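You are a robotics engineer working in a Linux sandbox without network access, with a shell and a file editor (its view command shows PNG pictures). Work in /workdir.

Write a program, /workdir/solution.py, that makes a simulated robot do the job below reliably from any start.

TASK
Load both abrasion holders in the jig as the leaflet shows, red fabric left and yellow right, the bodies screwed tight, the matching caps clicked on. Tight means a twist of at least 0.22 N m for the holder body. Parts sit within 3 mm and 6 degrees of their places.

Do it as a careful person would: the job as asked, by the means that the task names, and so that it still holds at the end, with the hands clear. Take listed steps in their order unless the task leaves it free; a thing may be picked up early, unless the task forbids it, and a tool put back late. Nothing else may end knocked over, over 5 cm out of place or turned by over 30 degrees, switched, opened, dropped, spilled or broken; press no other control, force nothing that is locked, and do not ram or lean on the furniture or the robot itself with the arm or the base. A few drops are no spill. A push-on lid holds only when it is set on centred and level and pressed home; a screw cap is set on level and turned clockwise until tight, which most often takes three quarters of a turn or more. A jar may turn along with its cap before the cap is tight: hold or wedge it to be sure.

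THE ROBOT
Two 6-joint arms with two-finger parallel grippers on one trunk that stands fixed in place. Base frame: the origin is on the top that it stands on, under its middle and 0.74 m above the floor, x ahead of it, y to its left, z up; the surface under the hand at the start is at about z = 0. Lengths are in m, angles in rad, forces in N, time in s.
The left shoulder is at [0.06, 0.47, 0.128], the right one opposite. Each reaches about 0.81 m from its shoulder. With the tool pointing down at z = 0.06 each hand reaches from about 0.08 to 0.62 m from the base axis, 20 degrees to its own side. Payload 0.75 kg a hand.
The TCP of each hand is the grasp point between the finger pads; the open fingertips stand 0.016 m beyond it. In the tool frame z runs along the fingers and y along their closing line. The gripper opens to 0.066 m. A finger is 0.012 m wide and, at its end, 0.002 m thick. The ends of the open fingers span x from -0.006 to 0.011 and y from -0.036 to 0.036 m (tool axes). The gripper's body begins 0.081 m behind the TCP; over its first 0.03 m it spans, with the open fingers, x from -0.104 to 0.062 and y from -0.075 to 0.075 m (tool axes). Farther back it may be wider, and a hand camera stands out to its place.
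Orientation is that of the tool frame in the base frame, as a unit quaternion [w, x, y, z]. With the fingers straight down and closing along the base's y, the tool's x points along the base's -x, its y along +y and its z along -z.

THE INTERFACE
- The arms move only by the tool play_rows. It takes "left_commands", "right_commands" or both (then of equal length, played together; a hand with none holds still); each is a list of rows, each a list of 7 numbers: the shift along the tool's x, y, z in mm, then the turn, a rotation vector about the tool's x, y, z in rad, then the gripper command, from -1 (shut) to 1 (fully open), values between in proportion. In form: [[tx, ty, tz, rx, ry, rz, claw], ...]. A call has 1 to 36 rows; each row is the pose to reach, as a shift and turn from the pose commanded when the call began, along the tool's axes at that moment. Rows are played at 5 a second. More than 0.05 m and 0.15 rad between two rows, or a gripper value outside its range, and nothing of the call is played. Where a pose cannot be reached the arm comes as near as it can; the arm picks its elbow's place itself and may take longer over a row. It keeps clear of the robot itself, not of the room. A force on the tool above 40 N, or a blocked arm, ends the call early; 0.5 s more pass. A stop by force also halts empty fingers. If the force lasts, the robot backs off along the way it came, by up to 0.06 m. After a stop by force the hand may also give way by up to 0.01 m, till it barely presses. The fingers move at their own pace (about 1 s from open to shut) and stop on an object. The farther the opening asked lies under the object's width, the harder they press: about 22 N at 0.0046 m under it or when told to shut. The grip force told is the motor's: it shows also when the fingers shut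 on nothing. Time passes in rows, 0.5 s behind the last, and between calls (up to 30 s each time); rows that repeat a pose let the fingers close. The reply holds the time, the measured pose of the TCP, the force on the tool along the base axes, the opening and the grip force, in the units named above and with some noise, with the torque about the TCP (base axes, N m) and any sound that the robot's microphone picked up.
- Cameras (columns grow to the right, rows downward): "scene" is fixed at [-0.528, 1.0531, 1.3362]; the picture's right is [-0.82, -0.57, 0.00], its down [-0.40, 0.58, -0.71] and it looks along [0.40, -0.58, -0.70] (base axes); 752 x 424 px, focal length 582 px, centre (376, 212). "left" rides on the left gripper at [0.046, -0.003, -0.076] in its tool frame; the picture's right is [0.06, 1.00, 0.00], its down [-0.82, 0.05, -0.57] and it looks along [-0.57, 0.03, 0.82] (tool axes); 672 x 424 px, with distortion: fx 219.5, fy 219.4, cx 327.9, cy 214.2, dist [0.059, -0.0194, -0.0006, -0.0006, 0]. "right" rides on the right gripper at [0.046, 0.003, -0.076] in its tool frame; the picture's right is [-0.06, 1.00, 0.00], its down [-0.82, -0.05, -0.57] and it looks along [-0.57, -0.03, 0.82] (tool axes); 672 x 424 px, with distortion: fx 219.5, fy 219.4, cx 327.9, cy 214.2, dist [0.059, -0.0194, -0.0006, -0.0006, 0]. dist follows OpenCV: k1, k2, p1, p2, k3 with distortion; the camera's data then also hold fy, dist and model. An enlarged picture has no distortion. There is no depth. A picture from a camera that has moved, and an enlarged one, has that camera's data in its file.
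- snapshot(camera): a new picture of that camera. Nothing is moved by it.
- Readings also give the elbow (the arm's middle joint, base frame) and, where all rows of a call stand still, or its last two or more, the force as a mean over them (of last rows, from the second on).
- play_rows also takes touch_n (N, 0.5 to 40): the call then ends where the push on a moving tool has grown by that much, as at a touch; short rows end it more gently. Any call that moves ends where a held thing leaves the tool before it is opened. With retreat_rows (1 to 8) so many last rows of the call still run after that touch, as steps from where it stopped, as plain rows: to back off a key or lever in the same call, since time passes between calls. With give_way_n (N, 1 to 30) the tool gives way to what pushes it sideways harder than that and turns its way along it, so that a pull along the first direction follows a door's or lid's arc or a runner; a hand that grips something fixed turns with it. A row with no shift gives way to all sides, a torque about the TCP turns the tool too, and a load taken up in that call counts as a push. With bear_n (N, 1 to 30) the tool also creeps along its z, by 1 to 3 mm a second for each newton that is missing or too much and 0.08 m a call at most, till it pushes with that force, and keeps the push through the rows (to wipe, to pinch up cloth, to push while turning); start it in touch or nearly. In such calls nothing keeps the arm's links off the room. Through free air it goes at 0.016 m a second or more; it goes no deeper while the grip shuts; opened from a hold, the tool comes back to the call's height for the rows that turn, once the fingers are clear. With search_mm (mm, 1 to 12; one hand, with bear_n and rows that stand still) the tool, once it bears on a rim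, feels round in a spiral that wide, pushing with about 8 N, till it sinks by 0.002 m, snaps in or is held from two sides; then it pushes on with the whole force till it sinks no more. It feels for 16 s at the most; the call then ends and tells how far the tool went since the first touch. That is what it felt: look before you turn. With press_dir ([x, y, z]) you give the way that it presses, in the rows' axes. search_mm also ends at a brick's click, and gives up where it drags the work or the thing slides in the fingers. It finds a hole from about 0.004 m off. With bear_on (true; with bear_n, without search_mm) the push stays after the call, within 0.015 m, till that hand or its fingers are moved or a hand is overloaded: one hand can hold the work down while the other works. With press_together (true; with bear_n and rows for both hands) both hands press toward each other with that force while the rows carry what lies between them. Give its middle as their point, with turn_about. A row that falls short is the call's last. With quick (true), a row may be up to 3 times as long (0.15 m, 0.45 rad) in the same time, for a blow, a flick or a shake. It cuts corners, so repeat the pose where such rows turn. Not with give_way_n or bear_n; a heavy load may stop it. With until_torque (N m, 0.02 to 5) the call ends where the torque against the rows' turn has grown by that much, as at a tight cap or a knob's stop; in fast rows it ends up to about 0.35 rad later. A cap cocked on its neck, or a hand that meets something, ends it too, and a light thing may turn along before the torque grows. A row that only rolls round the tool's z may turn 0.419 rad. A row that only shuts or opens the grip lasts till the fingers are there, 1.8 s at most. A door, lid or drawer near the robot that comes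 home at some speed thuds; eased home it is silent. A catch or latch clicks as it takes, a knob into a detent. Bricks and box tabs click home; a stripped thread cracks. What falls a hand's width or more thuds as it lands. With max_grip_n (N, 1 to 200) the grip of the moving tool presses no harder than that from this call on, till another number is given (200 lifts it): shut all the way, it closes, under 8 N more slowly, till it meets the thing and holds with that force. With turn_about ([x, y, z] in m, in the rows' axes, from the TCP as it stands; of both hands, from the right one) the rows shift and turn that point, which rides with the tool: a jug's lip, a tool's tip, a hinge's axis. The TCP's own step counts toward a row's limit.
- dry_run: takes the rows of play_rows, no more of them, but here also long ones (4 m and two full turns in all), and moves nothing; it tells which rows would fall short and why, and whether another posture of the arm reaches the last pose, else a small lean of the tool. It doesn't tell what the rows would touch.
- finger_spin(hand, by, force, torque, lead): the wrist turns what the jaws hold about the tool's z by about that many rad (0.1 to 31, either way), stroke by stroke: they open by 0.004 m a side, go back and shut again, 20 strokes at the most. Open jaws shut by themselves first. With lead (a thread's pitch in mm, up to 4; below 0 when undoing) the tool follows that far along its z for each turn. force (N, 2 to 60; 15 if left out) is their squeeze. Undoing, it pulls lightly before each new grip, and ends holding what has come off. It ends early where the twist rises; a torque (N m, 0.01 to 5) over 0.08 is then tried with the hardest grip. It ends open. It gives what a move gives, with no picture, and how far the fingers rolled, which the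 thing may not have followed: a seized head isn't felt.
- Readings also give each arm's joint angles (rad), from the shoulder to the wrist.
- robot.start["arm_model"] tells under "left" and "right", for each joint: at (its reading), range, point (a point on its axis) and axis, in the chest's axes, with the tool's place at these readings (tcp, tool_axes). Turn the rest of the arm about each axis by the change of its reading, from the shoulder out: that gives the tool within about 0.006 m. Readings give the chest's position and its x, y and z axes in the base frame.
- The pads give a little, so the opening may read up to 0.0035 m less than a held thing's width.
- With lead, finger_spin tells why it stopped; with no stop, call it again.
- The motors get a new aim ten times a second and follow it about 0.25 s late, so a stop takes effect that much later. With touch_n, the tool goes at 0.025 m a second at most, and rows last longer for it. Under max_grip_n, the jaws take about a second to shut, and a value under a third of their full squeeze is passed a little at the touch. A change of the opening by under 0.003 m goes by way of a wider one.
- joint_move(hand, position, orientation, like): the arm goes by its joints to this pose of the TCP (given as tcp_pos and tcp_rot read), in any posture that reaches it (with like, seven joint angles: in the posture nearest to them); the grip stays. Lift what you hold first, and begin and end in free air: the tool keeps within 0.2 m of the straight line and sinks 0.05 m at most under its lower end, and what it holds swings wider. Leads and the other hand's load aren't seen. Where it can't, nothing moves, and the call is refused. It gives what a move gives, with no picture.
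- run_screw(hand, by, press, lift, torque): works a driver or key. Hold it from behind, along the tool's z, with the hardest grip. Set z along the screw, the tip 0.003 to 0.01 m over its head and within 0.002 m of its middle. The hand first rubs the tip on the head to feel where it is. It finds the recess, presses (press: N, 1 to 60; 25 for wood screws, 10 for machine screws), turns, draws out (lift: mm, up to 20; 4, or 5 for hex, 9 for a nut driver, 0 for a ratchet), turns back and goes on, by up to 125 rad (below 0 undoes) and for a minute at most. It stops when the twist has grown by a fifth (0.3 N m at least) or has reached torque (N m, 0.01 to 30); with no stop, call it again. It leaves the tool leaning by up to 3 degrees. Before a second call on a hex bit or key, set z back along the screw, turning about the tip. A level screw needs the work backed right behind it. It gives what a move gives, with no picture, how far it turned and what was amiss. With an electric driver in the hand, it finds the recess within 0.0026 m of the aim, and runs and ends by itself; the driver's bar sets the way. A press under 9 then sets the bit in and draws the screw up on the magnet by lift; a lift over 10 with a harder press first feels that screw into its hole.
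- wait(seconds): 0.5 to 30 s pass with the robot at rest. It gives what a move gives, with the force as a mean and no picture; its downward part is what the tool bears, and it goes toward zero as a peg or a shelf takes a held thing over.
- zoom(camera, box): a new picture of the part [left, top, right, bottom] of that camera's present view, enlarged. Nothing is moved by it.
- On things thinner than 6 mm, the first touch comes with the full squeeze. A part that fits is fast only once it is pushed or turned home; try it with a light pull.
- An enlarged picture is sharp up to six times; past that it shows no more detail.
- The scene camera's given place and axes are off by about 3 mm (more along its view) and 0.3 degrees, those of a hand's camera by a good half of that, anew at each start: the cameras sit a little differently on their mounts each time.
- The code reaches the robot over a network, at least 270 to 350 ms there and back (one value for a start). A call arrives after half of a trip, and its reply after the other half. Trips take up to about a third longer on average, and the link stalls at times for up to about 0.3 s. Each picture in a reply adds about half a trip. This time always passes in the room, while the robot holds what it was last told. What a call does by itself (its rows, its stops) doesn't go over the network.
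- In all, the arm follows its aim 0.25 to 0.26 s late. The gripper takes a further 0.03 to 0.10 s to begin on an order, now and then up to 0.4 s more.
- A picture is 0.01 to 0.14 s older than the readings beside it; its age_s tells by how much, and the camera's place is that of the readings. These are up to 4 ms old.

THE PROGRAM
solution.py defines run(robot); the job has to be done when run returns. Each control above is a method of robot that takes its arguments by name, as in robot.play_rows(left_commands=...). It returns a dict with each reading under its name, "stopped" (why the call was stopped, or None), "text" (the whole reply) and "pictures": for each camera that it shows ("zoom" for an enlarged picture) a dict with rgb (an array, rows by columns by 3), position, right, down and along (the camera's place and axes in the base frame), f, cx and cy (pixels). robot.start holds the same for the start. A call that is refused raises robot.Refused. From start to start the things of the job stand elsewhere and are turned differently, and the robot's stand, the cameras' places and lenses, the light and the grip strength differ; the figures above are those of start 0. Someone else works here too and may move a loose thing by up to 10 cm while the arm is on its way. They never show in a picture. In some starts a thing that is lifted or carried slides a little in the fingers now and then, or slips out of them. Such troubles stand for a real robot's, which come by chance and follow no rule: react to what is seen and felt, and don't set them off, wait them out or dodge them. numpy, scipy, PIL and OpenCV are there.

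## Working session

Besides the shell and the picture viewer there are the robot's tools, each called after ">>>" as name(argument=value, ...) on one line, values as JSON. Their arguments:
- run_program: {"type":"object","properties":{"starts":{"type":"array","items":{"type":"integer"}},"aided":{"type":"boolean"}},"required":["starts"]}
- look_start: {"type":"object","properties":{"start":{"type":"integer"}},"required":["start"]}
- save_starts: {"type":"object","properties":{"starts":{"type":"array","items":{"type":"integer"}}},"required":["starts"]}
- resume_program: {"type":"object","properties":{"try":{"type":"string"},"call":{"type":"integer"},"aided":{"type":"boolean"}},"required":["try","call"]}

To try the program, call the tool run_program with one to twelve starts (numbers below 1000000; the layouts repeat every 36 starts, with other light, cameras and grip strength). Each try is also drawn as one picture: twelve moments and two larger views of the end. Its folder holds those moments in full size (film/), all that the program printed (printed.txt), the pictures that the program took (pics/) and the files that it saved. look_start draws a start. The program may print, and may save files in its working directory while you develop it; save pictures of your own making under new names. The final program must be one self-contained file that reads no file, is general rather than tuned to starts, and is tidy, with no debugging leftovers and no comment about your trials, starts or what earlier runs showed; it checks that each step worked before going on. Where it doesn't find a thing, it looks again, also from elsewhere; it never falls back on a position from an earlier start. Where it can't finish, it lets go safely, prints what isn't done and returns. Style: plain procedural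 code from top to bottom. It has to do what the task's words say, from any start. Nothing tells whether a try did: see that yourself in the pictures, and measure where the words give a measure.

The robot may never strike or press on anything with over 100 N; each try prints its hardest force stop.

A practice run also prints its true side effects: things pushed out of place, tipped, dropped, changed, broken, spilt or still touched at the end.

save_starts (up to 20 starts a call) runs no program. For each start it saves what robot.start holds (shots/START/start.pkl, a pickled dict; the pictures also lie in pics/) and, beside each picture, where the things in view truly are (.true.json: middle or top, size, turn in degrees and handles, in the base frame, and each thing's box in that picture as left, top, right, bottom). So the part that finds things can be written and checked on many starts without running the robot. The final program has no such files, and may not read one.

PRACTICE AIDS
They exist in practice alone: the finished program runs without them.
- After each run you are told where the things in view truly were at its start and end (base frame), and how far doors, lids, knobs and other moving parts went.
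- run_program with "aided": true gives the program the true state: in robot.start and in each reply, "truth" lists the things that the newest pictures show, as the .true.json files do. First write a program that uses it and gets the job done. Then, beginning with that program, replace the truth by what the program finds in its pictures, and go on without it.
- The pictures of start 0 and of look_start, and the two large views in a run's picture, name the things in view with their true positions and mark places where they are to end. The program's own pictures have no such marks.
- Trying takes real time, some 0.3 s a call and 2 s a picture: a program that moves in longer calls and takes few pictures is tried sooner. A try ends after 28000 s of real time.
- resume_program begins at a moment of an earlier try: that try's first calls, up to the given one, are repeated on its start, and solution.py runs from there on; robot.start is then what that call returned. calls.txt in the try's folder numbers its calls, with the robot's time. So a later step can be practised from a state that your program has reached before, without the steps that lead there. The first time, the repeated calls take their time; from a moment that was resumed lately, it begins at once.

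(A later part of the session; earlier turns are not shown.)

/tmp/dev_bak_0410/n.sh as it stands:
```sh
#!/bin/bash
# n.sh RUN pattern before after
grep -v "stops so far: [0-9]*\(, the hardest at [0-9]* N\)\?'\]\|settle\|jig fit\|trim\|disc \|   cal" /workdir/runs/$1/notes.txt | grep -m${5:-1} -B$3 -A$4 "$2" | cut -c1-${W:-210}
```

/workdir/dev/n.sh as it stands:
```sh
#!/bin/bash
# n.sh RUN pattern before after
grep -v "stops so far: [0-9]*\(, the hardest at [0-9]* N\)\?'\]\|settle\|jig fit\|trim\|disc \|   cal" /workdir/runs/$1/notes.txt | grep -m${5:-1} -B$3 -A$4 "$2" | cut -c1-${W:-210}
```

>>> run_program(starts=[72,73,74,78,112,113,114,115], aided=true)

```text
start 72: the program ran to its end; ended at 1802 s after 709 calls; force stops 0; side effects: none; picture: runs/029_start72/film.png
truly, at the start (base frame, m): ring nut middle [0.264, 0.15, 0.007], turned 140.0 degrees; red fabric disc middle [0.364, -0.125, 0.02], turned 87.0 degrees; foam disc middle [0.362, 0.125, 0.021], turned 90.0 degrees; steel insert middle [0.097, 0.006, 0.009], turned -170.0 degrees; spindle middle [0.362, -0.014, 0.051], turned 90.0 degrees; loading weight middle [0.34, 0.306, 0.012], turned -37.0 degrees; ring nut middle [0.467, -0.396, 0.007], turned -158.0 degrees; yellow fabric disc middle [0.362, 0.055, 0.02], turned 90.0 degrees; foam disc middle [0.362, -0.205, 0.021], turned 90.0 degrees; steel insert middle [0.153, -0.184, 0.009], turned 133.0 degrees; spindle middle [0.362, -0.066, 0.051], turned 90.0 degrees; loading weight middle [0.267, -0.407, 0.012], turned 76.0 degrees; holder body middle [0.071, 0.253, 0.021], turned 145.0 degrees; red marker cap middle [0.181, 0.006, 0.008], turned -2.0 degrees; holder body middle [0.029, -0.258, 0.021], turned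 -29.0 degrees; yellow marker cap middle [0.151, 0.18, 0.008], turned -9.0 degrees
truly, at the end (base frame, m): ring nut middle [0.262, 0.01, 0.015], turned 148.0 degrees; spindle middle [0.262, 0.01, 0.084], turned -19.0 degrees; loading weight middle [0.263, 0.009, 0.104], turned -58.0 degrees; ring nut middle [0.262, -0.09, 0.015], turned -152.0 degrees; spindle middle [0.262, -0.09, 0.084], turned 77.0 degrees; loading weight middle [0.262, -0.09, 0.104], turned 106.0 degrees; holder body middle [0.262, 0.01, 0.037], turned 168.0 degrees; red marker cap middle [0.262, 0.01, 0.128], turned -124.0 degrees; holder body middle [0.262, -0.09, 0.037], turned -98.0 degrees; yellow marker cap middle [0.262, -0.09, 0.128], turned -69.0 degrees; sieve cover middle [0.202, 0.745, 0.014], turned -90.0 degrees; leaflet middle [0.553, 0.091, 0.133], turned -91.0 degrees
t 1801.7 cpu 254 MB 434 [8, 8] ['DROP red cap [171.41  -0.35  45.75]', 'the fingers do not get round the spindle', 'DROP spindle [259.14 -96.53  81.31]']

start 73: the program ran to its end; ended at 1550 s after 630 calls; force stops 0; side effects: none; picture: runs/029_start73/film.png
truly, at the start (base frame, m): ring nut middle [0.309, 0.294, 0.007], turned 82.0 degrees; red fabric disc middle [0.364, -0.018, 0.016], turned 92.0 degrees; foam disc middle [0.362, 0.225, 0.021], turned 90.0 degrees; steel insert middle [0.305, 0.445, 0.009], turned -112.0 degrees; spindle middle [0.362, 0.086, 0.051], turned 90.0 degrees; loading weight middle [0.065, 0.246, 0.012], turned -34.0 degrees; ring nut middle [0.31, -0.111, 0.007], turned -103.0 degrees; yellow fabric disc middle [0.362, 0.151, 0.02], turned 90.0 degrees; foam disc middle [0.361, -0.084, 0.015], turned 81.0 degrees; steel insert middle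 [0.138, -0.302, 0.009], turned -108.0 degrees; spindle middle [0.362, 0.034, 0.051], turned 90.0 degrees; loading weight middle [0.2, -0.217, 0.012], turned 87.0 degrees; holder body middle [0.501, 0.28, 0.021], turned 180.0 degrees; red marker cap middle [0.313, -0.023, 0.008], turned 6.0 degrees; holder body middle [0.136, 0.025, 0.021], turned 63.0 degrees; yellow marker cap middle [0.204, 0.275, 0.008], turned -129.0 degrees
truly, at the end (base frame, m): ring nut middle [0.262, 0.11, 0.015], turned 30.0 degrees; loading weight middle [0.262, 0.111, 0.104], turned 6.0 degrees; ring nut middle [0.262, 0.01, 0.015], turned -32.0 degrees; spindle middle [0.262, 0.01, 0.084], turned -161.0 degrees; loading weight middle [0.263, 0.01, 0.104], turned 77.0 degrees; holder body middle [0.262, 0.11, 0.037], turned 14.0 degrees; red marker cap middle [0.262, 0.111, 0.128], turned 53.0 degrees; holder body middle [0.262, 0.01, 0.037], turned 175.0 degrees; yellow marker cap middle [0.262, 0.01, 0.128], turned -29.0 degrees
t 1549.6 cpu 221 MB 395 [8, 8] ['DROP red cap [282.82  -2.75  79.07]', 'DROP spindle [272.78 115.34  79.41]']

start 74: the program ran to its end; ended at 2103 s after 809 calls; force stops 0; side effects: none; picture: runs/029_start74/film.png
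truly, at the start (base frame, m): ring nut middle [0.351, 0.218, 0.007], turned 81.0 degrees; red fabric disc middle [0.361, -0.188, 0.02], turned 87.0 degrees; foam disc middle [0.362, 0.075, 0.021], turned 90.0 degrees; steel insert middle [0.147, 0.013, 0.009], turned -174.0 degrees; spindle middle [0.362, -0.064, 0.051], turned 90.0 degrees; loading weight middle [0.301, 0.33, 0.012], turned -18.0 degrees; ring nut middle [0.244, -0.564, 0.007], turned -153.0 degrees; yellow fabric disc middle [0.363, 0.015, 0.02], turned 89.0 degrees; foam disc middle [0.362, -0.255, 0.021], turned 90.0 degrees; steel insert middle [0.272, -0.43, 0.009], turned 101.0 degrees; spindle middle [0.362, -0.116, 0.051], turned 90.0 degrees; loading weight middle [0.492, -0.366, 0.012], turned -118.0 degrees; holder body middle [0.206, 0.187, 0.021], turned 140.0 degrees; red marker cap middle [0.226, -0.232, 0.008], turned -154.0 degrees; holder body middle [0.366, -0.535, 0.021], turned -164.0 degrees; yellow marker cap middle [0.106, 0.128, 0.008], turned 86.0 degrees
truly, at the end (base frame, m): ring nut middle [0.262, -0.04, 0.015], turned 88.0 degrees; loading weight middle [0.262, -0.041, 0.104], turned 155.0 degrees; ring nut middle [0.262, -0.14, 0.015], turned -31.0 degrees; spindle middle [0.262, -0.14, 0.084], turned 86.0 degrees; loading weight middle [0.262, -0.139, 0.104], turned -57.0 degrees; holder body middle [0.262, -0.04, 0.037], turned 131.0 degrees; red marker cap middle [0.262, -0.04, 0.128], turned -104.0 degrees; holder body middle [0.262, -0.14, 0.037], turned -126.0 degrees; yellow marker cap middle [0.262, -0.14, 0.128], turned 23.0 degrees; sieve cover middle [0.202, 0.695, 0.014], turned -90.0 degrees
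t 2102.7 cpu 398 MB 484 [8, 8] ['the right arm was stopped (stopped in row 11 (r', 'DROP spindle [297.15 -46.96  79.86]', 'the weight is not where it was', 'DROP yellow cap [ 253.85 -131.7   150.19]']

start 78: the program ran to its end; ended at 1666 s after 681 calls; force stops 0; side effects: none; picture: runs/029_start78/film.png
truly, at the start (base frame, m): ring nut middle [0.262, 0.443, 0.007], turned -147.0 degrees; red fabric disc middle [0.362, -0.017, 0.016], turned 89.0 degrees; foam disc middle [0.362, 0.225, 0.021], turned 90.0 degrees; steel insert middle [0.097, 0.279, 0.009], turned 32.0 degrees; spindle middle [0.362, 0.086, 0.051], turned 90.0 degrees; loading weight middle [0.206, 0.314, 0.012], turned 176.0 degrees; ring nut middle [0.118, 0.036, 0.007], turned -147.0 degrees; yellow fabric disc middle [0.362, 0.155, 0.02], turned 90.0 degrees; foam disc middle [0.359, -0.081, 0.015], turned 84.0 degrees; steel insert middle [0.252, -0.165, 0.009], turned 56.0 degrees; spindle middle [0.362, 0.034, 0.051], turned 90.0 degrees; loading weight middle [0.395, -0.192, 0.012], turned 114.0 degrees; holder body middle [0.297, 0.302, 0.021], turned -18.0 degrees; red marker cap middle [0.224, -0.081, 0.008], turned 89.0 degrees; holder body middle [0.271, -0.347, 0.021], turned 166.0 degrees; yellow marker cap middle [0.125, 0.224, 0.008], turned -169.0 degrees
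truly, at the end (base frame, m): ring nut middle [0.262, 0.11, 0.015], turned 148.0 degrees; loading weight middle [0.262, 0.11, 0.104], turned 176.0 degrees; ring nut middle [0.262, 0.01, 0.015], turned -92.0 degrees; spindle middle [0.262, 0.01, 0.084], turned -168.0 degrees; loading weight middle [0.263, 0.01, 0.104], turned 64.0 degrees; holder body middle [0.262, 0.11, 0.037], turned -57.0 degrees; red marker cap middle [0.262, 0.11, 0.128], turned -117.0 degrees; holder body middle [0.262, 0.01, 0.037], turned 168.0 degrees; yellow marker cap middle [0.262, 0.01, 0.128], turned -49.0 degrees
t 1666.3 cpu 240 MB 423 [8, 8] ['DROP red cap [145.51  84.81  44.88]', 'DROP spindle [359.49 100.77  77.33]']

start 112: the program ran to its end; ended at 1527 s after 607 calls; force stops 0; side effects: none; picture: runs/029_start112/film.png
truly, at the start (base frame, m): ring nut middle [0.112, 0.093, 0.007], turned -80.0 degrees; red fabric disc middle [0.364, -0.141, 0.02], turned 89.0 degrees; foam disc middle [0.366, 0.121, 0.021], turned 90.0 degrees; steel insert middle [0.248, 0.16, 0.009], turned -87.0 degrees; spindle middle [0.362, -0.014, 0.051], turned 90.0 degrees; loading weight middle [0.251, 0.279, 0.012], turned -78.0 degrees; ring nut middle [0.284, -0.217, 0.007], turned -110.0 degrees; yellow fabric disc middle [0.362, 0.055, 0.02], turned 90.0 degrees; foam disc middle [0.362, -0.205, 0.021], turned 90.0 degrees; steel insert middle [0.196, -0.426, 0.009], turned 167.0 degrees; spindle middle [0.362, -0.066, 0.051], turned 90.0 degrees; loading weight middle [0.428, -0.311, 0.012], turned -8.0 degrees; holder body middle [0.158, 0.274, 0.021], turned 64.0 degrees; red marker cap middle [0.137, -0.143, 0.008], turned -99.0 degrees; holder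 body middle [0.372, -0.506, 0.021], turned -1.0 degrees; yellow marker cap middle [0.126, -0.017, 0.008], turned 174.0 degrees
truly, at the end (base frame, m): ring nut middle [0.262, 0.01, 0.015], turned -92.0 degrees; spindle middle [0.262, 0.01, 0.084], turned 18.0 degrees; loading weight middle [0.263, 0.01, 0.104], turned -79.0 degrees; ring nut middle [0.262, -0.09, 0.015], turned -32.0 degrees; spindle middle [0.262, -0.09, 0.084], turned 89.0 degrees; loading weight middle [0.262, -0.089, 0.104], turned 23.0 degrees; holder body middle [0.262, 0.01, 0.037], turned 57.0 degrees; red marker cap middle [0.262, 0.01, 0.128], turned 125.0 degrees; holder body middle [0.262, -0.09, 0.037], turned 44.0 degrees; yellow marker cap middle [0.262, -0.09, 0.128], turned 144.0 degrees
t 1526.7 cpu 208 MB 404 [8, 8] ['the left hand does not hold the insert', 'the left hand was stopped', 'DROP spindle [267.14  13.97  78.99]', 'DROP red cap [ 140.23 -140.74  145.2 ]']

start 113: the program ran to its end; ended at 1689 s after 696 calls; force stops 0; side effects: none; picture: runs/029_start113/film.png
truly, at the start (base frame, m): ring nut middle [0.135, 0.111, 0.007], turned 44.0 degrees; red fabric disc middle [0.362, -0.135, 0.02], turned 90.0 degrees; foam disc middle [0.362, 0.125, 0.021], turned 90.0 degrees; steel insert middle [0.425, 0.041, 0.009], turned 144.0 degrees; spindle middle [0.362, -0.014, 0.051], turned 90.0 degrees; loading weight middle [0.236, 0.328, 0.012], turned 32.0 degrees; ring nut middle [0.23, -0.304, 0.007], turned 103.0 degrees; yellow fabric disc middle [0.362, 0.055, 0.02], turned 90.0 degrees; foam disc middle [0.362, -0.205, 0.021], turned 90.0 degrees; steel insert middle [0.305, -0.158, 0.009], turned 90.0 degrees; spindle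 middle [0.362, -0.066, 0.051], turned 90.0 degrees; loading weight middle [0.217, -0.402, 0.012], turned -175.0 degrees; holder body middle [0.345, 0.291, 0.021], turned -142.0 degrees; red marker cap middle [0.239, -0.183, 0.008], turned -80.0 degrees; holder body middle [0.429, -0.335, 0.021], turned 162.0 degrees; yellow marker cap middle [0.152, -0.097, 0.008], turned 104.0 degrees
truly, at the end (base frame, m): ring nut middle [0.262, 0.01, 0.015], turned 30.0 degrees; loading weight middle [0.262, 0.01, 0.104], turned 29.0 degrees; ring nut middle [0.262, -0.09, 0.015], turned 148.0 degrees; spindle middle [0.262, -0.09, 0.084], turned 88.0 degrees; loading weight middle [0.263, -0.09, 0.104], turned -145.0 degrees; holder body middle [0.262, 0.01, 0.037], turned -174.0 degrees; red marker cap middle [0.262, 0.01, 0.128], turned 86.0 degrees; holder body middle [0.262, -0.09, 0.037], turned 176.0 degrees; yellow marker cap middle [0.262, -0.09, 0.128], turned -9.0 degrees
t 1688.6 cpu 215 MB 420 [8, 8] ['DROP spindle [332.27   5.91  80.79]', 'DROP red cap [282.29  18.04 151.08]']

start 114: the program ran to its end; ended at 2976 s after 1126 calls; force stops 1, the hardest at 40 N; side effects: none; picture: runs/029_start114/film.png
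truly, at the start (base frame, m): ring nut middle [0.262, 0.443, 0.007], turned -147.0 degrees; red fabric disc middle [0.362, -0.017, 0.016], turned 89.0 degrees; foam disc middle [0.362, 0.225, 0.021], turned 90.0 degrees; steel insert middle [0.097, 0.279, 0.009], turned 32.0 degrees; spindle middle [0.362, 0.086, 0.051], turned 90.0 degrees; loading weight middle [0.206, 0.314, 0.012], turned 176.0 degrees; ring nut middle [0.118, 0.036, 0.007], turned -147.0 degrees; yellow fabric disc middle [0.362, 0.155, 0.02], turned 90.0 degrees; foam disc middle [0.359, -0.081, 0.015], turned 84.0 degrees; steel insert middle [0.252, -0.165, 0.009], turned 56.0 degrees; spindle middle [0.362, 0.034, 0.051], turned 90.0 degrees; loading weight middle [0.395, -0.192, 0.012], turned 114.0 degrees; holder body middle [0.297, 0.302, 0.021], turned -18.0 degrees; red marker cap middle [0.224, -0.081, 0.008], turned 89.0 degrees; holder body middle [0.271, -0.347, 0.021], turned 166.0 degrees; yellow marker cap middle [0.125, 0.224, 0.008], turned -169.0 degrees
truly, at the end (base frame, m): ring nut middle [0.262, 0.11, 0.015], turned 150.0 degrees; spindle middle [0.262, 0.11, 0.084], turned 168.0 degrees; loading weight middle [0.261, 0.11, 0.104], turned -79.0 degrees; ring nut middle [0.262, 0.01, 0.015], turned -92.0 degrees; spindle middle [0.262, 0.01, 0.084], turned -169.0 degrees; loading weight middle [0.263, 0.01, 0.104], turned 64.0 degrees; holder body middle [0.262, 0.11, 0.037], turned -46.0 degrees; red marker cap middle [0.149, 0.074, 0.008], turned -121.0 degrees; holder body middle [0.262, 0.01, 0.037], turned 168.0 degrees; yellow marker cap middle [0.125, 0.224, 0.008], turned -169.0 degrees
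Stopped: the left arm was stopped (out of reach)
Not done in the red holder: red cap
Not done in the yellow holder: yellow cap
t 2975.7 cpu 574 MB 561 [7, 7] ['the left hand does not hold the nut', 'DROP spindle [338.8  105.92  81.5 ]', 'the left arm was stopped (out of reach)', 'DROP red cap [240.1   13.23 162.72]', 'the red cap does not go in', 'the left arm was stopped (stopped in row 3 (lef', 'the red cap does not go in', 'the red cap does not go in']

start 115: the program ran to its end; ended at 2155 s after 847 calls; force stops 0; side effects: none; picture: runs/029_start115/film.png
truly, at the start (base frame, m): ring nut middle [0.405, 0.296, 0.007], turned 163.0 degrees; red fabric disc middle [0.313, -0.064, 0.015], turned 94.0 degrees; foam disc middle [0.308, 0.173, 0.021], turned 92.0 degrees; steel insert middle [0.183, 0.25, 0.009], turned 5.0 degrees; spindle middle [0.312, 0.036, 0.051], turned 90.0 degrees; loading weight middle [0.218, 0.186, 0.012], turned -94.0 degrees; ring nut middle [0.104, 0.003, 0.007], turned -125.0 degrees; yellow fabric disc middle [0.312, 0.097, 0.02], turned 90.0 degrees; foam disc middle [0.314, -0.137, 0.017], turned 98.0 degrees; steel insert middle [0.2, -0.228, 0.009], turned -52.0 degrees; spindle middle [0.312, -0.016, 0.051], turned 90.0 degrees; loading weight middle [0.079, -0.296, 0.012], turned -104.0 degrees; holder body middle [0.047, 0.295, 0.021], turned 22.0 degrees; red marker cap middle [0.353, -0.395, 0.008], turned -44.0 degrees; holder body middle [0.348, -0.286, 0.021], turned -115.0 degrees; yellow marker cap middle [0.26, 0.296, 0.008], turned -141.0 degrees
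truly, at the end (base frame, m): ring nut middle [0.212, 0.06, 0.015], turned -32.0 degrees; spindle middle [0.212, 0.06, 0.084], turned 112.0 degrees; loading weight middle [0.213, 0.059, 0.104], turned -104.0 degrees; ring nut middle [0.212, -0.04, 0.015], turned -32.0 degrees; spindle middle [0.212, -0.04, 0.084], turned 83.0 degrees; loading weight middle [0.212, -0.04, 0.104], turned -135.0 degrees; holder body middle [0.212, 0.06, 0.037], turned 44.0 degrees; red marker cap middle [0.184, -0.156, 0.009], turned -84.0 degrees; holder body middle [0.212, -0.04, 0.037], turned -42.0 degrees; yellow marker cap middle [0.26, 0.296, 0.008], turned -141.0 degrees; sieve cover middle [0.152, 0.795, 0.014], turned -90.0 degrees
Stopped: there is no free spot for the red cap
Not done in the red holder: red cap
Not done in the yellow holder: yellow cap
t 2155.0 cpu 375 MB 392 [7, 7] ['DROP red cap [ 223.23 -213.08   57.19]', 'there is no free spot for the red cap', 'there is no free spot for the red cap', 'there is no free spot for the red cap', 'there is no free spot for the red cap', 'there is no free spot for the red cap', 'there is no free spot for the red cap', 'there is no free spot for the red cap']
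```

```bash
cd /workdir/dev; grep -v "   spot\|settle\|jig fit\|trim\|stops so far: [0-9]*\(, the hardest at [0-9]* N\)\?'\]" ../runs/029_start114/notes.txt | sed -n '/DROP red cap/,$p' | cut -c1-220 | head -90
```

```text
!! DROP red cap [240.1   13.23 162.72]
!! trouble dropped
   cap end 689 0.95 1.0 4.46 4.48
   cap end 692 0.92 1.0 4.37 4.32
   cap end 695 0.92 1.0 4.48 4.5
found red cap mat [230.84 -35.17   7.95] [0. 0. 1.] [([0.231, -0.048, 0.008], 0)]
pick right red cap [230.84 -35.17   0.  ] yaw 1.22 0.55 room -2.02 t 1803.5
   seen 699 red cap 0.82 [-0.13  0.23  0.83] [0. 0. 1.]
   lower [0.46 0.74 0.53]
   gripped red cap 16.6 31.3 [0.32 0.41 0.13]
set in right red cap 1 yaw 0.35 0.55 t 1849.3
   held 709 cap 1.0 1.0 [-0.13 -0.38  1.07] 0.57
   held 715 cap 0.98 0.95 [-0.12 -0.38  1.07] 0.57
   held 721 cap 0.99 0.98 [-0.13 -0.38  1.09] 0.57
   lined up 2 [ 0.95 -0.18  0.24]
   pressed [ 2.03 -0.9   3.9 ] [ 3.8 20.1  6.4] 
   pressed [ 2.29 -0.3   3.88] [ 2.6 18.   6.2] 
   reply 725 1895.0 ['the right tool went since the first touch: [-0.003, 0.0004, -0.0091]', 'stopped in row 3 (right hand): it sank and bears again, or is held from two sides; the commanded pose is now the measured one'
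   pressed [-0.2  -0.16  1.55] [ -1.7 -17.2  -5.3] 
   pressed on 5.0 [-0.02  0.05  1.85] [-0.5 -4.8  1.1] 
   pressed on 8.0 [-0.01  0.98  1.53] [1.7 6.  5.2] 
   pressed on 11.0 [1.06 1.71 0.42] [2.2 9.2 7.7] 
   pressed on 14.0 [ 1.93  2.54 -0.8 ] [ 2.2 11.7 10.3] 
   reply 731 1919.2 ['the right tool went since the first touch: [-0.0005, 0.0059, -0.0015]']
   anchor 1922.4 [ -7.72   2.63  -9.99  -6.11   2.79 -12.83] [ 1.46 36.79 18.53 10.25  0.64  3.38] []
   slid? 0.54 0.97 0.22 0.59 [ 0.01 -0.35 -0.91] 0.25
   held 735 cap 0.97 0.97 [ 0.01 -0.35 -0.91] 0.8
   slid? 0.55 0.96 0.24 0.58 [-0.03 -0.36 -0.76] 0.25
   held 740 cap 0.96 0.96 [-0.03 -0.36 -0.76] 0.8
   slid? 0.56 0.95 0.25 0.57 [ 0.1  -0.35 -1.04] 0.25
   held 745 cap 0.95 0.92 [ 0.1  -0.35 -1.04] 0.8
   lined up 2 [-0.1   0.39 -0.48]
   pressed [2.56 1.61 3.52] [-1.2  6.5 11.1] 
   pressed [2.84 2.17 3.43] [-0.8  7.8 11. ] 
   reply 749 1960.8 ['the right tool went since the first touch: [0.0029, -0.0004, -0.0064]', 'stopped in row 3 (right hand): it sank and bears again, or is held from two sides; the commanded pose is now the measured one
   pressed [-1.27 -1.07  4.33] [ -2.1 -14.9  -1.9] 
   pressed [-1.26 -0.56  2.14] [-0.6 -3.4  0.8] 
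   pressed on 5.0 [-1.15 -0.56  1.84] [-1.1 -2.7  1.6] 
   pressed on 8.0 [-1.24  0.04  1.54] [-1.   2.2  3.9] 
   pressed on 11.0 [-0.58  0.55  1.08] [-0.7  3.7  5.6] 
   pressed on 14.0 [-0.01  1.24  0.78] [-0.6  1.9  5. ] 
   reply 756 1980.3 ['the right tool went since the first touch: [0.0083, 0.0022, -0.0098]', 'stopped in row 3 (right hand): it sank and bears again, or is held from two sides; the commanded pose is now the measured one'
   anchor 1983.6 [-1.3  19.75 -2.69 -0.41  0.66 -5.19] [ 3.23  4.03 18.44  4.89 -1.61  7.84] []
   slid? 0.51 0.72 0.2 0.36 [-4.66 -0.31 -1.11] -0.02
   held 760 cap 0.72 0.71 [-4.66 -0.31 -1.11] 0.53
   slid? 0.71 0.79 0.4 0.42 [ 0.05 -0.03 -0.25] -0.18
   held 765 cap 0.71 0.71 [ 0.02  0.1  -0.11] 0.53
   lined up 1 [-0.34  0.44  0.84]
   pressed [0.68 0.57 0.68] [ 3.9 21.2  4.5] 
   pressed [1.12 0.69 5.35] [ 2.8 20.9  5.4] 
   pressed [1.46 0.63 5.15] [ 3.1 19.6  4.2] 
   pressed on 5.0 [1.56 0.42 5.25] [ 2.5 17.5  5.3] 
   pressed on 8.0 [2.22 0.63 5.02] [ 2.6 19.2  7. ] 
   pressed on 11.0 [2.51 0.8  5.01] [ 2.5 15.6  5.4] 
   pressed on 14.0 [3.2  1.45 4.81] [ 2.8 17.4  7.4] 
   reply 774 2024.6 ['the right tool went since the first touch: [0.0044, 0.0002, -0.0091]', 'stopped in row 3 (right hand): it sank and bears again, or is held from two sides; the commanded pose is now the measured one'
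   anchor 2027.6 [-3.4   9.66 -4.53 -0.38  1.74 -2.54] [ 3.11 10.4  -3.15  3.16  8.74  7.52] []
!! trouble the red cap does not go in
set down right red cap [142.5  25.    0. ] yaw 1.57 room 18.36 t 2028.9
   tight route -4.96
   slid? 0.37 0.56 0.04 0.19 [-7.53 -0.2  -6.35] -0.02
   held 781 cap 0.56 0.57 [-7.53 -0.2  -6.35] 0.51
   down [ 0.63  0.49 -0.86]
survey 16 [('yellow cap', 124, 237, 2.0), ('red cap', 141, 32, 1.3)]
pick left red cap [141.31  32.91  -0.28] yaw -1.4 -0.0 room 16.61 t 2106.4
   seen 804 red cap 0.82 [ 0.2  -1.95  2.41] [ 0. -0.  1.]
   lower [0.48 0.29 1.31]
   gripped red cap 15.6 31.2 [0.57 0.48 0.81]
set in left red cap 1 yaw -0.87 -0.0 t 2128.2
   slid? 0.7 0.76 0.39 0.41 [-2.15  0.09  2.62] 0.14
   held 814 cap 0.7 0.7 [-0.45  0.01 -0.34] -0.01
   slid? 0.69 0.76 0.38 0.4 [-2.14  0.09  2.59] 0.14
   held 818 cap 0.69 0.68 [-0.48  0.01 -0.29] -0.01
   lined up 1 [ 0.36  0.69 -0.88]
   pressed [ 1.76 -2.11  5.5 ] [ 2.4 -5.2 19.6] heard: thud
   pressed [ 2.1  -2.51  5.42] [ 2.1 -5.8 21.7] heard: thud
   reply 822 2168.3 ['the left tool went since the first touch: [-0.0023, 0.0022, 0.0002]']
   pressed [ 2.69 -4.34 10.33] [ 2.  -4.5 23.7] heard: thud
   pressed [ 3.25 -4.86 10.06] [ 2.1 -5.4 25.3] heard: thud
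   pressed on 5.0 [ 3.58 -4.88 10.17] [ 2.3 -4.2 24.9] heard: thud
   pressed on 8.0 [ 4.23 -5.52  9.7 ] [ 3.3 -6.7 28.7] heard: thud
   pressed on 11.0 [ 4.69 -6.15  9.64] [ 3.9 -5.1 32.8] heard: thud
   pressed on 14.0 [ 5.01 -6.76  9.56] [ 4.6 -6.4 35.4] heard: thud
   reply 829 2194.3 ['the left tool went since the first touch: [-0.0031, 0.0016, 0.0005]']
   anchor 2197.0 [ 1.54 -2.35  2.05 -2.91 -7.39 -0.76] [-0.93  8.21  9.47 -0.13  3.53  1.27] []
   held 833 cap 0.73 0.73 [ 0.13 -0.05 -1.7 ] 0.02
   held 837 cap 0.72 0.72 [ 0.12 -0.06 -1.7 ] 0.02
   lined up 1 [-0.56  0.3  -1.03]
   pressed [ 0.53 -0.34  6.29] [ 4.2 -7.4  8.6] heard: thud
   pressed [ 0.9  -1.03  6.52] [ 5.1 -6.9 10.2] heard: thud
```

```bash
cd /workdir/dev; grep -v "   spot\|settle\|jig fit\|trim\|stops so far: [0-9]*\(, the hardest at [0-9]* N\)\?'\]" ../runs/029_start115/notes.txt | sed -n '/checkpoint.*red cap/,$p' | cut -c1-220 | head -32; echo; W=220 ./n.sh 029_start112 "left hand does not hold" 4 8;  W=220 ./n.sh 029_start72 "fingers do not get" 5 8; W=220 ./n.sh 029_start114 "out of reach" 8 4
```

```text
== checkpoint 605 red cap t 1425.1
pick right red cap [ 362.79 -377.64    0.8 ] yaw 0.35 -0.0 room 31.8 t 1425.1
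   seen 603 red cap 0.82 [ 0.65 -0.08  1.56] [0. 0. 1.]
   lower [ 1.5  -0.51 -0.06]
   gripped red cap 16.7 25.9 [ 1.21 -0.63 -0.46]
set down right red cap [117.5 -75.    0. ] yaw 3.49 room 12.45 t 1449.8
!! DROP red cap [ 223.23 -213.08   57.19]
!! trouble dropped
   cap end 625 -0.36 1.0 4.09 3.82
   cap end 628 -0.28 1.0 4.22 3.92
   cap end 631 0.08 0.65 4.54 4.54
found red cap loose [ 191.66 -261.95    8.85] [0.98 0.19 0.01] [([0.182, -0.277, 0.009], 90)]
pick right red cap [ 183.85 -263.44    8.76] yaw 0.19 -0.0 room 32.37 t 1509.4
   seen 634 red cap 0.83 [ 0.06  0.11 -0.24] [0.98 0.17 0.02]
   lower [0.48 0.14 0.59]
   gripped red cap 16.5 26.0 [ 0.19 -0.26  0.09]
!! trouble there is no free spot for the red cap
set down right red cap [ 192.5 -137.5    0. ] yaw 0.0 room 11.61 t 1543.2
   held 645 cap 0.91 0.91 [-0.74 -0.26  0.47] 1.58
   down [ 0.15  0.26 -1.06]
   cap end 659 -0.4 1.0 4.2 3.9
   cap end 662 -0.16 0.89 4.53 4.3
   cap end 665 0.22 0.86 4.44 4.41
found red cap loose [ 191.98 -137.59    8.18] [ 1.    0.01 -0.  ] [([0.184, -0.153, 0.009], 90)]
pick right red cap [ 184.03 -137.69    8.19] yaw 0.01 -0.0 room 11.32 t 1610.1
   seen 668 red cap 0.83 [ 0.08  0.1  -0.41] [ 1.   -0.01 -0.01]
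   lower [ 0.11 -0.82 -0.52]
   gripped red cap 16.7 25.8 [-0.01 -1.22 -0.94]
!! trouble there is no free spot for the red cap
set down right red cap [ 192.5 -137.5    0. ] yaw 0.0 room 11.61 t 1644.5
   held 679 cap 0.86 0.86 [-0.1  -0.37  1.22] 1.58
   down [ 1.74  0.15 -2.16]

pick left insert [250.62 163.96  -1.05] yaw -1.05 -0.0 room 36.45 t 476.0
   seen 214 insert 0.68 [ 0.45 -0.36 -0.45] [ 0. -0.  1.]
   lower [ 0.27 -0.01  0.49]
   gripped insert 11.1 23.5 [ 0.79 -0.19 -0.03]
!! trouble the left hand does not hold the insert
   reply 221 500.4 ['stopped in row 1 (left hand): the held thing left the tool; the commanded pose is now the measured one']
!! trouble the left hand was stopped
   anchor 505.1 [ 0.19  1.6  -3.97 -2.77  6.15  6.77] [ 0.29 21.27  8.76 -0.4  -0.8   0.8 ] []
   spot [224, 226, 228] insert [249.49 170.43   9.77] [ 0.03 -0.03  1.  ] score 0.85 0.83 [0.83 0.85 0.85] 0.99 0
   spot [224, 226, 228] insert [249.08 170.39   8.78] [-0.07 -0.    1.  ] score 0.84 0.81 [0.81 0.83 0.85] 0.96 1
   spot [224, 226, 228] insert [249.4  170.79   9.14] [-0.    0.08  1.  ] score 0.84 0.82 [0.83 0.83 0.84] 0.95 2
   spot [232, 235, 238] insert [249.5  170.82   9.28] [ 0.02 -0.02  1.  ] score 0.65 0.65 [0.66 0.68 0.68] 0.97 0
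   spot [232, 235, 238] insert [249.37 170.78   9.8 ] [-0.05 -0.09  0.99] score 0.6 0.57 [0.62 0.63 0.67] 0.93 2
   spindle top 468 0.76 [-0.05 -0.01  0.   -0.    0.   -0.  ]
== checkpoint 471 spindle t 1136.5
pick right spindle [359. -70.   5.] yaw 0.87 -0.0 room 16.71 t 1136.5
   seen 470 spindle 0.76 [-0.17 -0.73  0.01] [0.01 0.01 1.  ]
   lower [-0.24 -1.06  3.23]
!! trouble the fingers do not get round the spindle
   spot [479, 481, 483] spindle [359.26 -69.93  51.18] [0.01 0.01 1.  ] score 0.6 0.72 [0.56 0.56 0.65] 0.84 0
   spot [479, 481, 483] spindle [271.42  39.47  36.18] [ 0.37 -0.6   0.71] score 0.48 0.55 [0.   0.41 0.61] 0.55 2
   spot [479, 481, 483] spindle [270.04  38.    30.38] [-0.49  0.65 -0.58] score 0.47 0.54 [0.   0.38 0.61] 0.52 12
   spot [487, 490, 493] spindle [359.41 -69.82  49.88] [0.   0.01 1.  ] score 0.47 0.7 [0.39 0.4  0.55] 0.76 0
   spot [487, 490, 493] spindle [361.   -76.69  39.04] [-0.08  0.99  0.15] score 0.17 0.3 [0.15 0.2  0.21] 0.5 9
   spot [487, 490, 493] spindle [361.43 -63.43  31.93] [ 0.21 -0.91 -0.36] score 0.16 0.3 [0.14 0.17 0.22] 0.51 7
found spindle loose [359.41 -69.82  49.88] [0.   0.01 1.  ] [([0.262, 0.01, 0.084], 0), ([0.362, -0.066, 0.051], 0)]
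pick right spindle [359.33 -70.18   3.78] yaw 1.4 -0.0 room 31.68 t 1220.3
   spot [511, 514, 517] spindle [292.87 263.43   7.63] [-1.   -0.05 -0.04] score 0.39 0.45 [0.34 0.45 0.45] 0.84 1
   spot [511, 514, 517] spindle [281.58 262.75   8.77] [ 0.99 -0.01 -0.11] score 0.38 0.46 [0.39 0.4  0.46] 0.72 3
found spindle loose [292.87 263.43   7.63] [-1.   -0.05 -0.04] [([0.293, 0.25, 0.008], 86)]
pick left spindle [338.88 265.81   9.25] yaw -3.09 -0.0 room 18.98 t 1323.1
   seen 521 spindle 0.48 [0.94 1.66 1.34] [-1.   -0.05 -0.05]
   lower [-0.38  0.57  0.12]
   gripped spindle 9.0 30.7 [-0.68  1.28 -1.1 ]
set in left spindle 1 yaw -1.05 1.62 t 1364.8
   reply 528 1373.2 ["left hand out of reach, approached as far as the arm can: row 33 (row 33: the arm can't take that pose from this posture; short by 0.007 m and 0.052 rad)"]
!! trouble the left arm was stopped (out of reach)
set down left spindle [280.  262.5   0. ] yaw -0.0 room 21.4 t 1374.5
   anchor 1376.2 [ -1.56   3.26   1.59 -44.3    3.71  45.32] [ -2.48   3.38   3.21  35.98   1.44 -36.39] []
   slid? 0.5 0.66 0.19 0.3 [-5.18  0.71  6.88] -0.05
```

```bash
cd /workdir/dev; python show.py 029_start114 715 745 765 804 818 837; grep -v "   spot\|settle\|jig fit\|trim\|stops so far: [0-9]*\(, the hardest at [0-9]* N\)\?'\]" ../runs/029_start114/notes.txt | sed -n '/held 837/,$p' | grep -v "pressed\|slid\|held" | cut -c1-200 | head -50;  grep -n "spindle top\|truth.*spindle" ../runs/029_start114/notes.txt
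```

```text
   lined up 1 [-0.56  0.3  -1.03]
   reply 841 2226.8 ['the left tool went since the first touch: [-0.0011, -0.0009, 0.0]']
   reply 847 2235.9 ['stopped in row 3 (left hand): the force on the tool passed its limit at 40 N (the readings are from after the stop); the commanded pose is now the measured one']
!! trouble the left arm was stopped (stopped in row 3 (left hand): the force on the tool passed its limit at 40 N (the readings are from after the stop); the commanded pose is now the measured one)
set down left red cap [142.5  75.    0. ] yaw -1.57 room 18.96 t 2237.1
   down [ 0.64 -0.31  3.39]
pick left red cap [143.25  74.66   0.  ] yaw -1.57 -0.0 room 18.27 t 2257.0
   seen 858 red cap 0.82 [0.31 0.7  2.28] [-0. -0.  1.]
   lower [-0.31  0.11 -0.27]
   gripped red cap 16.3 31.0 [-0.2   0.31 -0.75]
set in left red cap 1 yaw -0.87 0.0 t 2271.3
   lined up 1 [-0.31  0.92 -1.59]
   reply 875 2308.5 ['the left tool went since the first touch: [-0.005, 0.001, 0.0003]']
   reply 882 2334.6 ['the left tool went since the first touch: [-0.0021, 0.0025, 0.0006]']
   lined up 1 [ 0.26  0.83 -1.22]
   reply 898 2377.1 ['the left tool went since the first touch: [-0.0031, 0.0021, 0.0004]']
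   lined up 2 [-0.63  0.12 -0.51]
   reply 920 2434.0 ['the left tool went since the first touch: [0.0047, 0.0034, -0.0015]']
!! trouble the red cap does not go in
set down left red cap [142.5  75.    0. ] yaw -1.57 room 19.01 t 2438.3
   down [-0.27 -0.49  0.16]
survey 16 [('yellow cap', 124, 237, 2.0), ('red cap', 141, 78, 1.2)]
pick left red cap [141.03  78.03   0.06] yaw -1.57 -0.0 room 20.49 t 2493.8
   seen 950 red cap 0.83 [ 0.7  -0.2   2.09] [-0. -0.  1.]
   lower [ 0.74 -0.07 -0.08]
   gripped red cap 16.5 31.2 [ 0.85  0.13 -0.48]
set in left red cap 1 yaw -0.87 -0.0 t 2516.8
   lined up 2 [ 0.47  0.93 -1.2 ]
   reply 970 2561.1 ['the left tool went since the first touch: [0.0041, -0.0019, -0.0006]']
   reply 976 2585.6 ['the left tool went since the first touch: [0.0024, 0.0036, -0.0006]']
   lined up 1 [ 0.21  0.28 -1.75]
   reply 992 2628.9 ['the left tool went since the first touch: [-0.0008, -0.0023, -0.0001]']
   lined up 1 [ 0.27  0.09 -0.87]
   reply 1008 2668.1 ['the left tool went since the first touch: [-0.0022, -0.0025, 0.0005]']
!! trouble the red cap does not go in
set down left red cap [142.5  75.    0. ] yaw -1.57 room 19.01 t 2672.2
   down [ 0.67 -0.05  0.26]
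pick left red cap [143.22  74.95   0.  ] yaw -1.57 -0.0 room 18.3 t 2690.8
   seen 1020 red cap 0.82 [-2.53 -0.05  2.34] [-0. -0.  1.]
   lower [0.18 0.12 0.48]
   gripped red cap 16.6 31.0 [ 0.18  0.92 -1.15]
set in left red cap 1 yaw -0.87 0.0 t 2705.2
   lined up 2 [-0.63  0.97 -0.21]
   reply 1043 2755.0 ['the left tool went since the first touch: [-0.0007, -0.0022, -0.0005]']
   reply 1050 2781.0 ['the left tool went since the first touch: [0.0021, -0.004, -0.0022]']
   lined up 3 [-0.22  1.35 -1.13]
   reply 1076 2847.8 ['the left tool went since the first touch: [0.0006, -0.0004, 0.0]']
!! trouble the left hand does not hold the cap
set down left red cap [142.5  75.    0. ] yaw -1.57 room 18.68 t 2852.8
   down [-0.36 -0.41  0.08]
551:   truth [('spindle', [0.0, 37.0], [0.038, 0.13], 0)]
553:   spindle top 586 0.75 [-0.19  0.03  0.   -0.   -0.   -0.  ]
580:   truth [('spindle', [0.0, -63.0], [0.038, 0.13], 0)]
582:   spindle top 609 0.72 [-0.17 -0.21  0.    0.   -0.   -0.  ]
617:   spindle top 638 0.67 [ 0.15  0.1   0.   -0.   -0.    0.  ]
644:   spindle top 662 0.59 [-0.32 -0.2  -0.    0.    0.   -0.  ]
```

View /tmp/m.png

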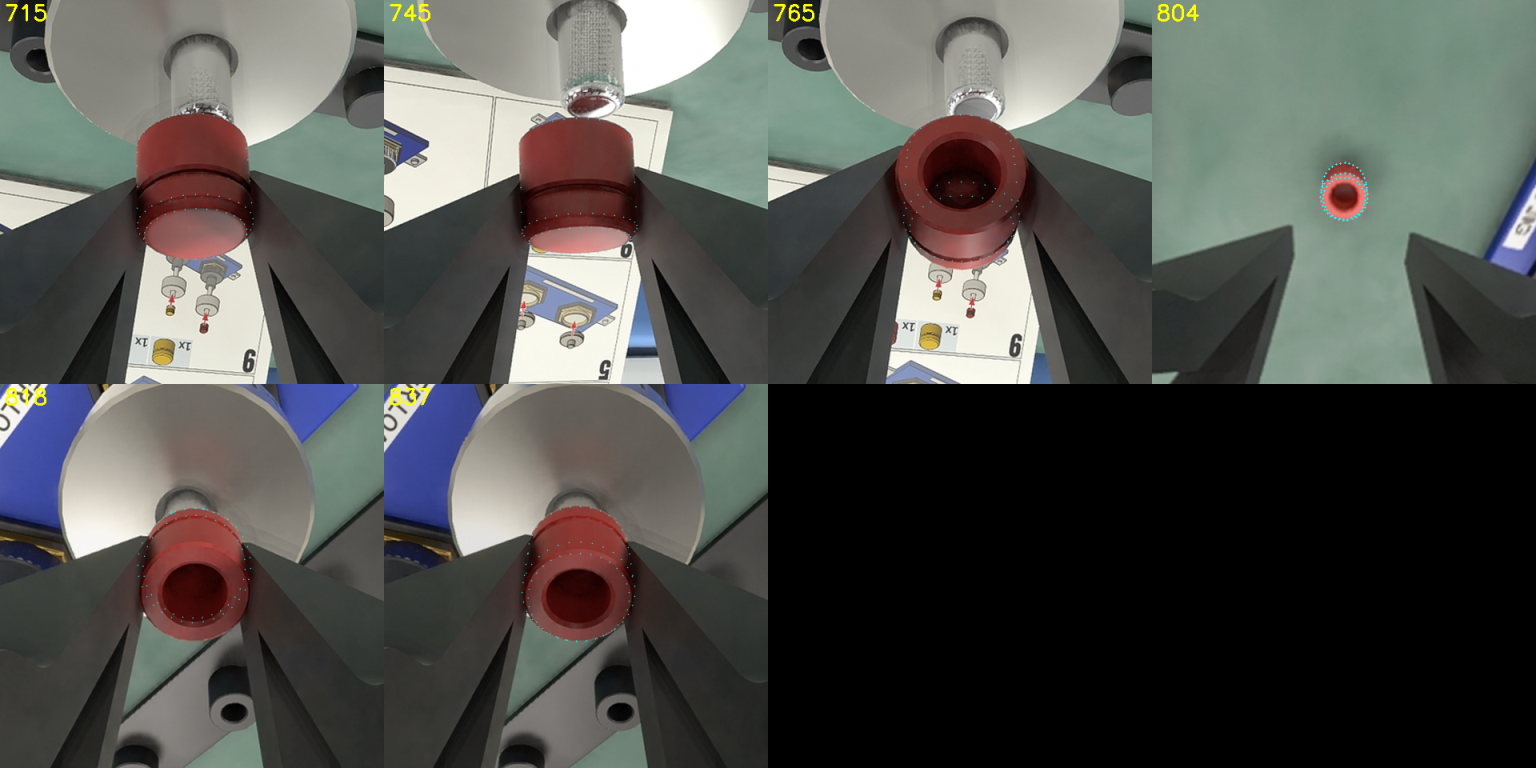

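```bash
cd /workdir/runs; for r in 026_start7[5-9] 026_start80 029_start7* 029_start11[23]; do echo "## $r"; sed -n '/DROP .* cap/,$p' $r/notes.txt | grep "^found.* cap\|^pick.* cap\|^set in.* cap\|^set down.* cap\|^!!\|pressed on\|felt\|heard: snap'\|^== " | sed '/^== /,$d' | cut -c1-120 | head -14; done
```

```text
## 026_start75
!! DROP red cap [ 140.33 -346.49  156.11]
!! trouble dropped
found red cap mat [ 140.1  -347.79    7.95] [0. 0. 1.] [([0.14, -0.326, 0.008], 0)]
pick right red cap [ 140.1  -347.79    0.  ] yaw 1.05 -0.0 room 21.89 t 1388.0
set in right red cap 1 yaw -0.87 -0.0 t 1416.8
   reply 583 1441.7 ['heard: snap']
## 026_start77
!! DROP yellow cap [168.43 -83.52 146.21]
!! trouble dropped
found yellow cap mat [167.45 -84.79   7.95] [0. 0. 1.] [([0.263, 0.01, 0.128], 0), ([0.152, -0.099, 0.008], 0)]
pick right yellow cap [167.45 -84.79   0.  ] yaw 1.57 -0.0 room 9.74 t 1481.2
set in right yellow cap -1 yaw 0.87 0.01 t 1506.9
   reply 652 1534.5 ['heard: snap']
## 026_start78
!! DROP red cap [252.66  77.23 161.8 ]
!! trouble dropped
pick left red cap [103.57 177.01   0.3 ] yaw -1.4 -0.0 room 24.72 t 1579.8
set in left red cap 1 yaw -0.87 0.0 t 1602.9
   pressed on 5.0 [ 2.02 -1.14 -1.64] [ 1.3 -2.5  7.1] heard: thud, thud
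   pressed on 8.0 [ 2.84 -2.11 -2.45] [ 2.8 -5.1 11.6] heard: thud, thud
   pressed on 11.0 [ 3.38 -2.76 -3.16] [ 3.3 -5.9 14.1] heard: thud, thud
   pressed on 14.0 [ 4.02 -3.97 -3.78] [ 4.7 -7.  19.9] heard: thud, thud
   pressed on 5.0 [ 0.18 -0.07 -3.28] [-0.4 -0.7  6.3] heard: thud, thud
   pressed on 8.0 [ 0.4  -0.23 -4.65] [ 0.3 -2.6 13.8] heard: thud, thud
   pressed on 11.0 [ 0.35 -0.21 -7.49] [-0.6 -0.4  8.4] heard: thud, thud
   pressed on 14.0 [  0.29  -0.12 -10.04] [-1.4  1.7 10.3] heard: thud, thud
   pressed on 5.0 [ 0.96 -1.57 -0.11] [ 0.4 -2.9 11.6] heard: thud, thud
   pressed on 8.0 [ 1.73 -2.49 -0.55] [ 2.7 -4.8 17.8] heard: thud, thud
## 026_start79
!! DROP red cap [107.75  86.68  56.02]
!! trouble dropped
found red cap loose [151.7   17.15   8.32] [-0.94 -0.34  0.05] [([0.144, 0.002, 0.009], 86)]
!! trouble the red cap cannot be gripped as it lies
!! trouble the red cap cannot be gripped as it lies
!! trouble the red cap cannot be gripped as it lies
!! trouble the red cap cannot be gripped as it lies
!! trouble the red cap cannot be gripped as it lies
!! trouble the red cap cannot be gripped as it lies
## 026_start80
!! DROP yellow cap [147.71 -37.29  55.91]
!! trouble dropped
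found yellow cap mat [147.27 -37.64   7.95] [0. 0. 1.] [([0.262, 0.01, 0.128], 0), ([0.15, -0.034, 0.008], 0)]
pick right yellow cap [147.27 -37.64   0.  ] yaw 1.57 -0.0 room 11.44 t 1419.5
set in right yellow cap -1 yaw 0.87 -0.0 t 1448.1
   reply 591 1465.2 ['heard: snap']
## 029_start72
!! DROP red cap [171.41  -0.35  45.75]
!! trouble dropped
found red cap loose [177.82  58.29   7.47] [-0.   -0.01 -1.  ] [([0.181, 0.062, 0.008], 180), ([0.151, 0.18, 0.008], 0)]
## 029_start73
!! DROP red cap [282.82  -2.75  79.07]
!! trouble dropped
found red cap mat [322.   -15.67   7.95] [0. 0. 1.] [([0.313, -0.02, 0.008], 0)]
pick left red cap [322.   -15.67   0.  ] yaw -0.35 0.3 room -1.36 t 1049.2
set down left red cap [167.5  87.5   0. ] yaw -1.4 room 12.34 t 1088.5
## 029_start74
!! DROP yellow cap [ 253.85 -131.7   150.19]
!! trouble dropped
found yellow cap loose [  89.06 -105.48    9.38] [-0.91  0.42 -0.01] [([0.078, -0.103, 0.009], 86)]
pick right yellow cap [  96.26 -108.85    9.46] yaw -0.44 -0.0 room 21.9 t 1693.2
set down right yellow cap [ 130.  -137.5    0. ] yaw 3.14 room 9.03 t 1730.5
found yellow cap loose [ 128.81 -137.27    9.67] [-1.   -0.04 -0.06] [([0.117, -0.135, 0.009], 86)]
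pick right yellow cap [ 136.74 -136.92   10.12] yaw 0.04 -0.0 room 13.72 t 1806.8
set down right yellow cap [ 130.  -137.5    0. ] yaw 3.14 room 9.03 t 1837.0
found yellow cap loose [ 130.1  -137.82    9.16] [-1.   -0.04 -0.02] [([0.118, -0.136, 0.009], 90)]
pick right yellow cap [ 138.04 -137.53    9.3 ] yaw 0.04 -0.0 room 12.53 t 1913.6
set down right yellow cap [ 130.  -137.5    0. ] yaw 3.14 room 9.03 t 1948.2
found yellow cap loose [ 129.81 -137.35    9.57] [ 1.    0.01 -0.01] [([0.118, -0.135, 0.009], 90)]
pick right yellow cap [ 121.87 -137.4     9.64] yaw 0.01 -0.0 room 9.19 t 2023.1
set in right yellow cap -1 yaw 1.02 1.62 t 2055.7
## 029_start78
!! DROP red cap [145.51  84.81  44.88]
!! trouble dropped
found red cap loose [173.4  -56.57   8.69] [-0.31  0.95  0.02] [([0.177, -0.07, 0.009], 90)]
## 029_start112
!! DROP red cap [ 140.23 -140.74  145.2 ]
!! trouble dropped
found red cap mat [ 139.44 -142.32    7.95] [0. 0. 1.] [([0.137, -0.147, 0.008], 0), ([0.126, -0.017, 0.008], 0)]
pick right red cap [ 139.44 -142.32    0.  ] yaw 1.4 -0.0 room 12.31 t 1419.8
set in right red cap 1 yaw -0.87 -0.0 t 1447.8
   reply 583 1474.6 ['heard: snap']
## 029_start113
!! DROP red cap [282.29  18.04 151.08]
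!! trouble dropped
found red cap loose [347.4   84.31   7.17] [-0.02  1.    0.06] [([0.329, 0.073, 0.009], 86)]
pick left red cap [347.58  76.38   6.66] yaw 1.59 -0.35 room -3.95 t 1526.4
set in left red cap 1 yaw -1.16 1.14 t 1559.6
   pressed on 5.0 [-0.18 -1.12  0.7 ] [-0.1  0.4  4.6] 
   pressed on 8.0 [ 0.38 -1.29  1.28] [-0.1 -0.8  5.1] 
   pressed on 11.0 [ 0.69 -2.32  1.1 ] [-1.2 -0.8  6.7] 
   pressed on 14.0 [ 1.26 -2.62  0.62] [-0.3  1.4  8.2] 
   reply 665 1616.7 ['the left tool went since the first touch: [-0.0034, 0.0026, -0.001]', 'heard: snap', 'stopped in r
```

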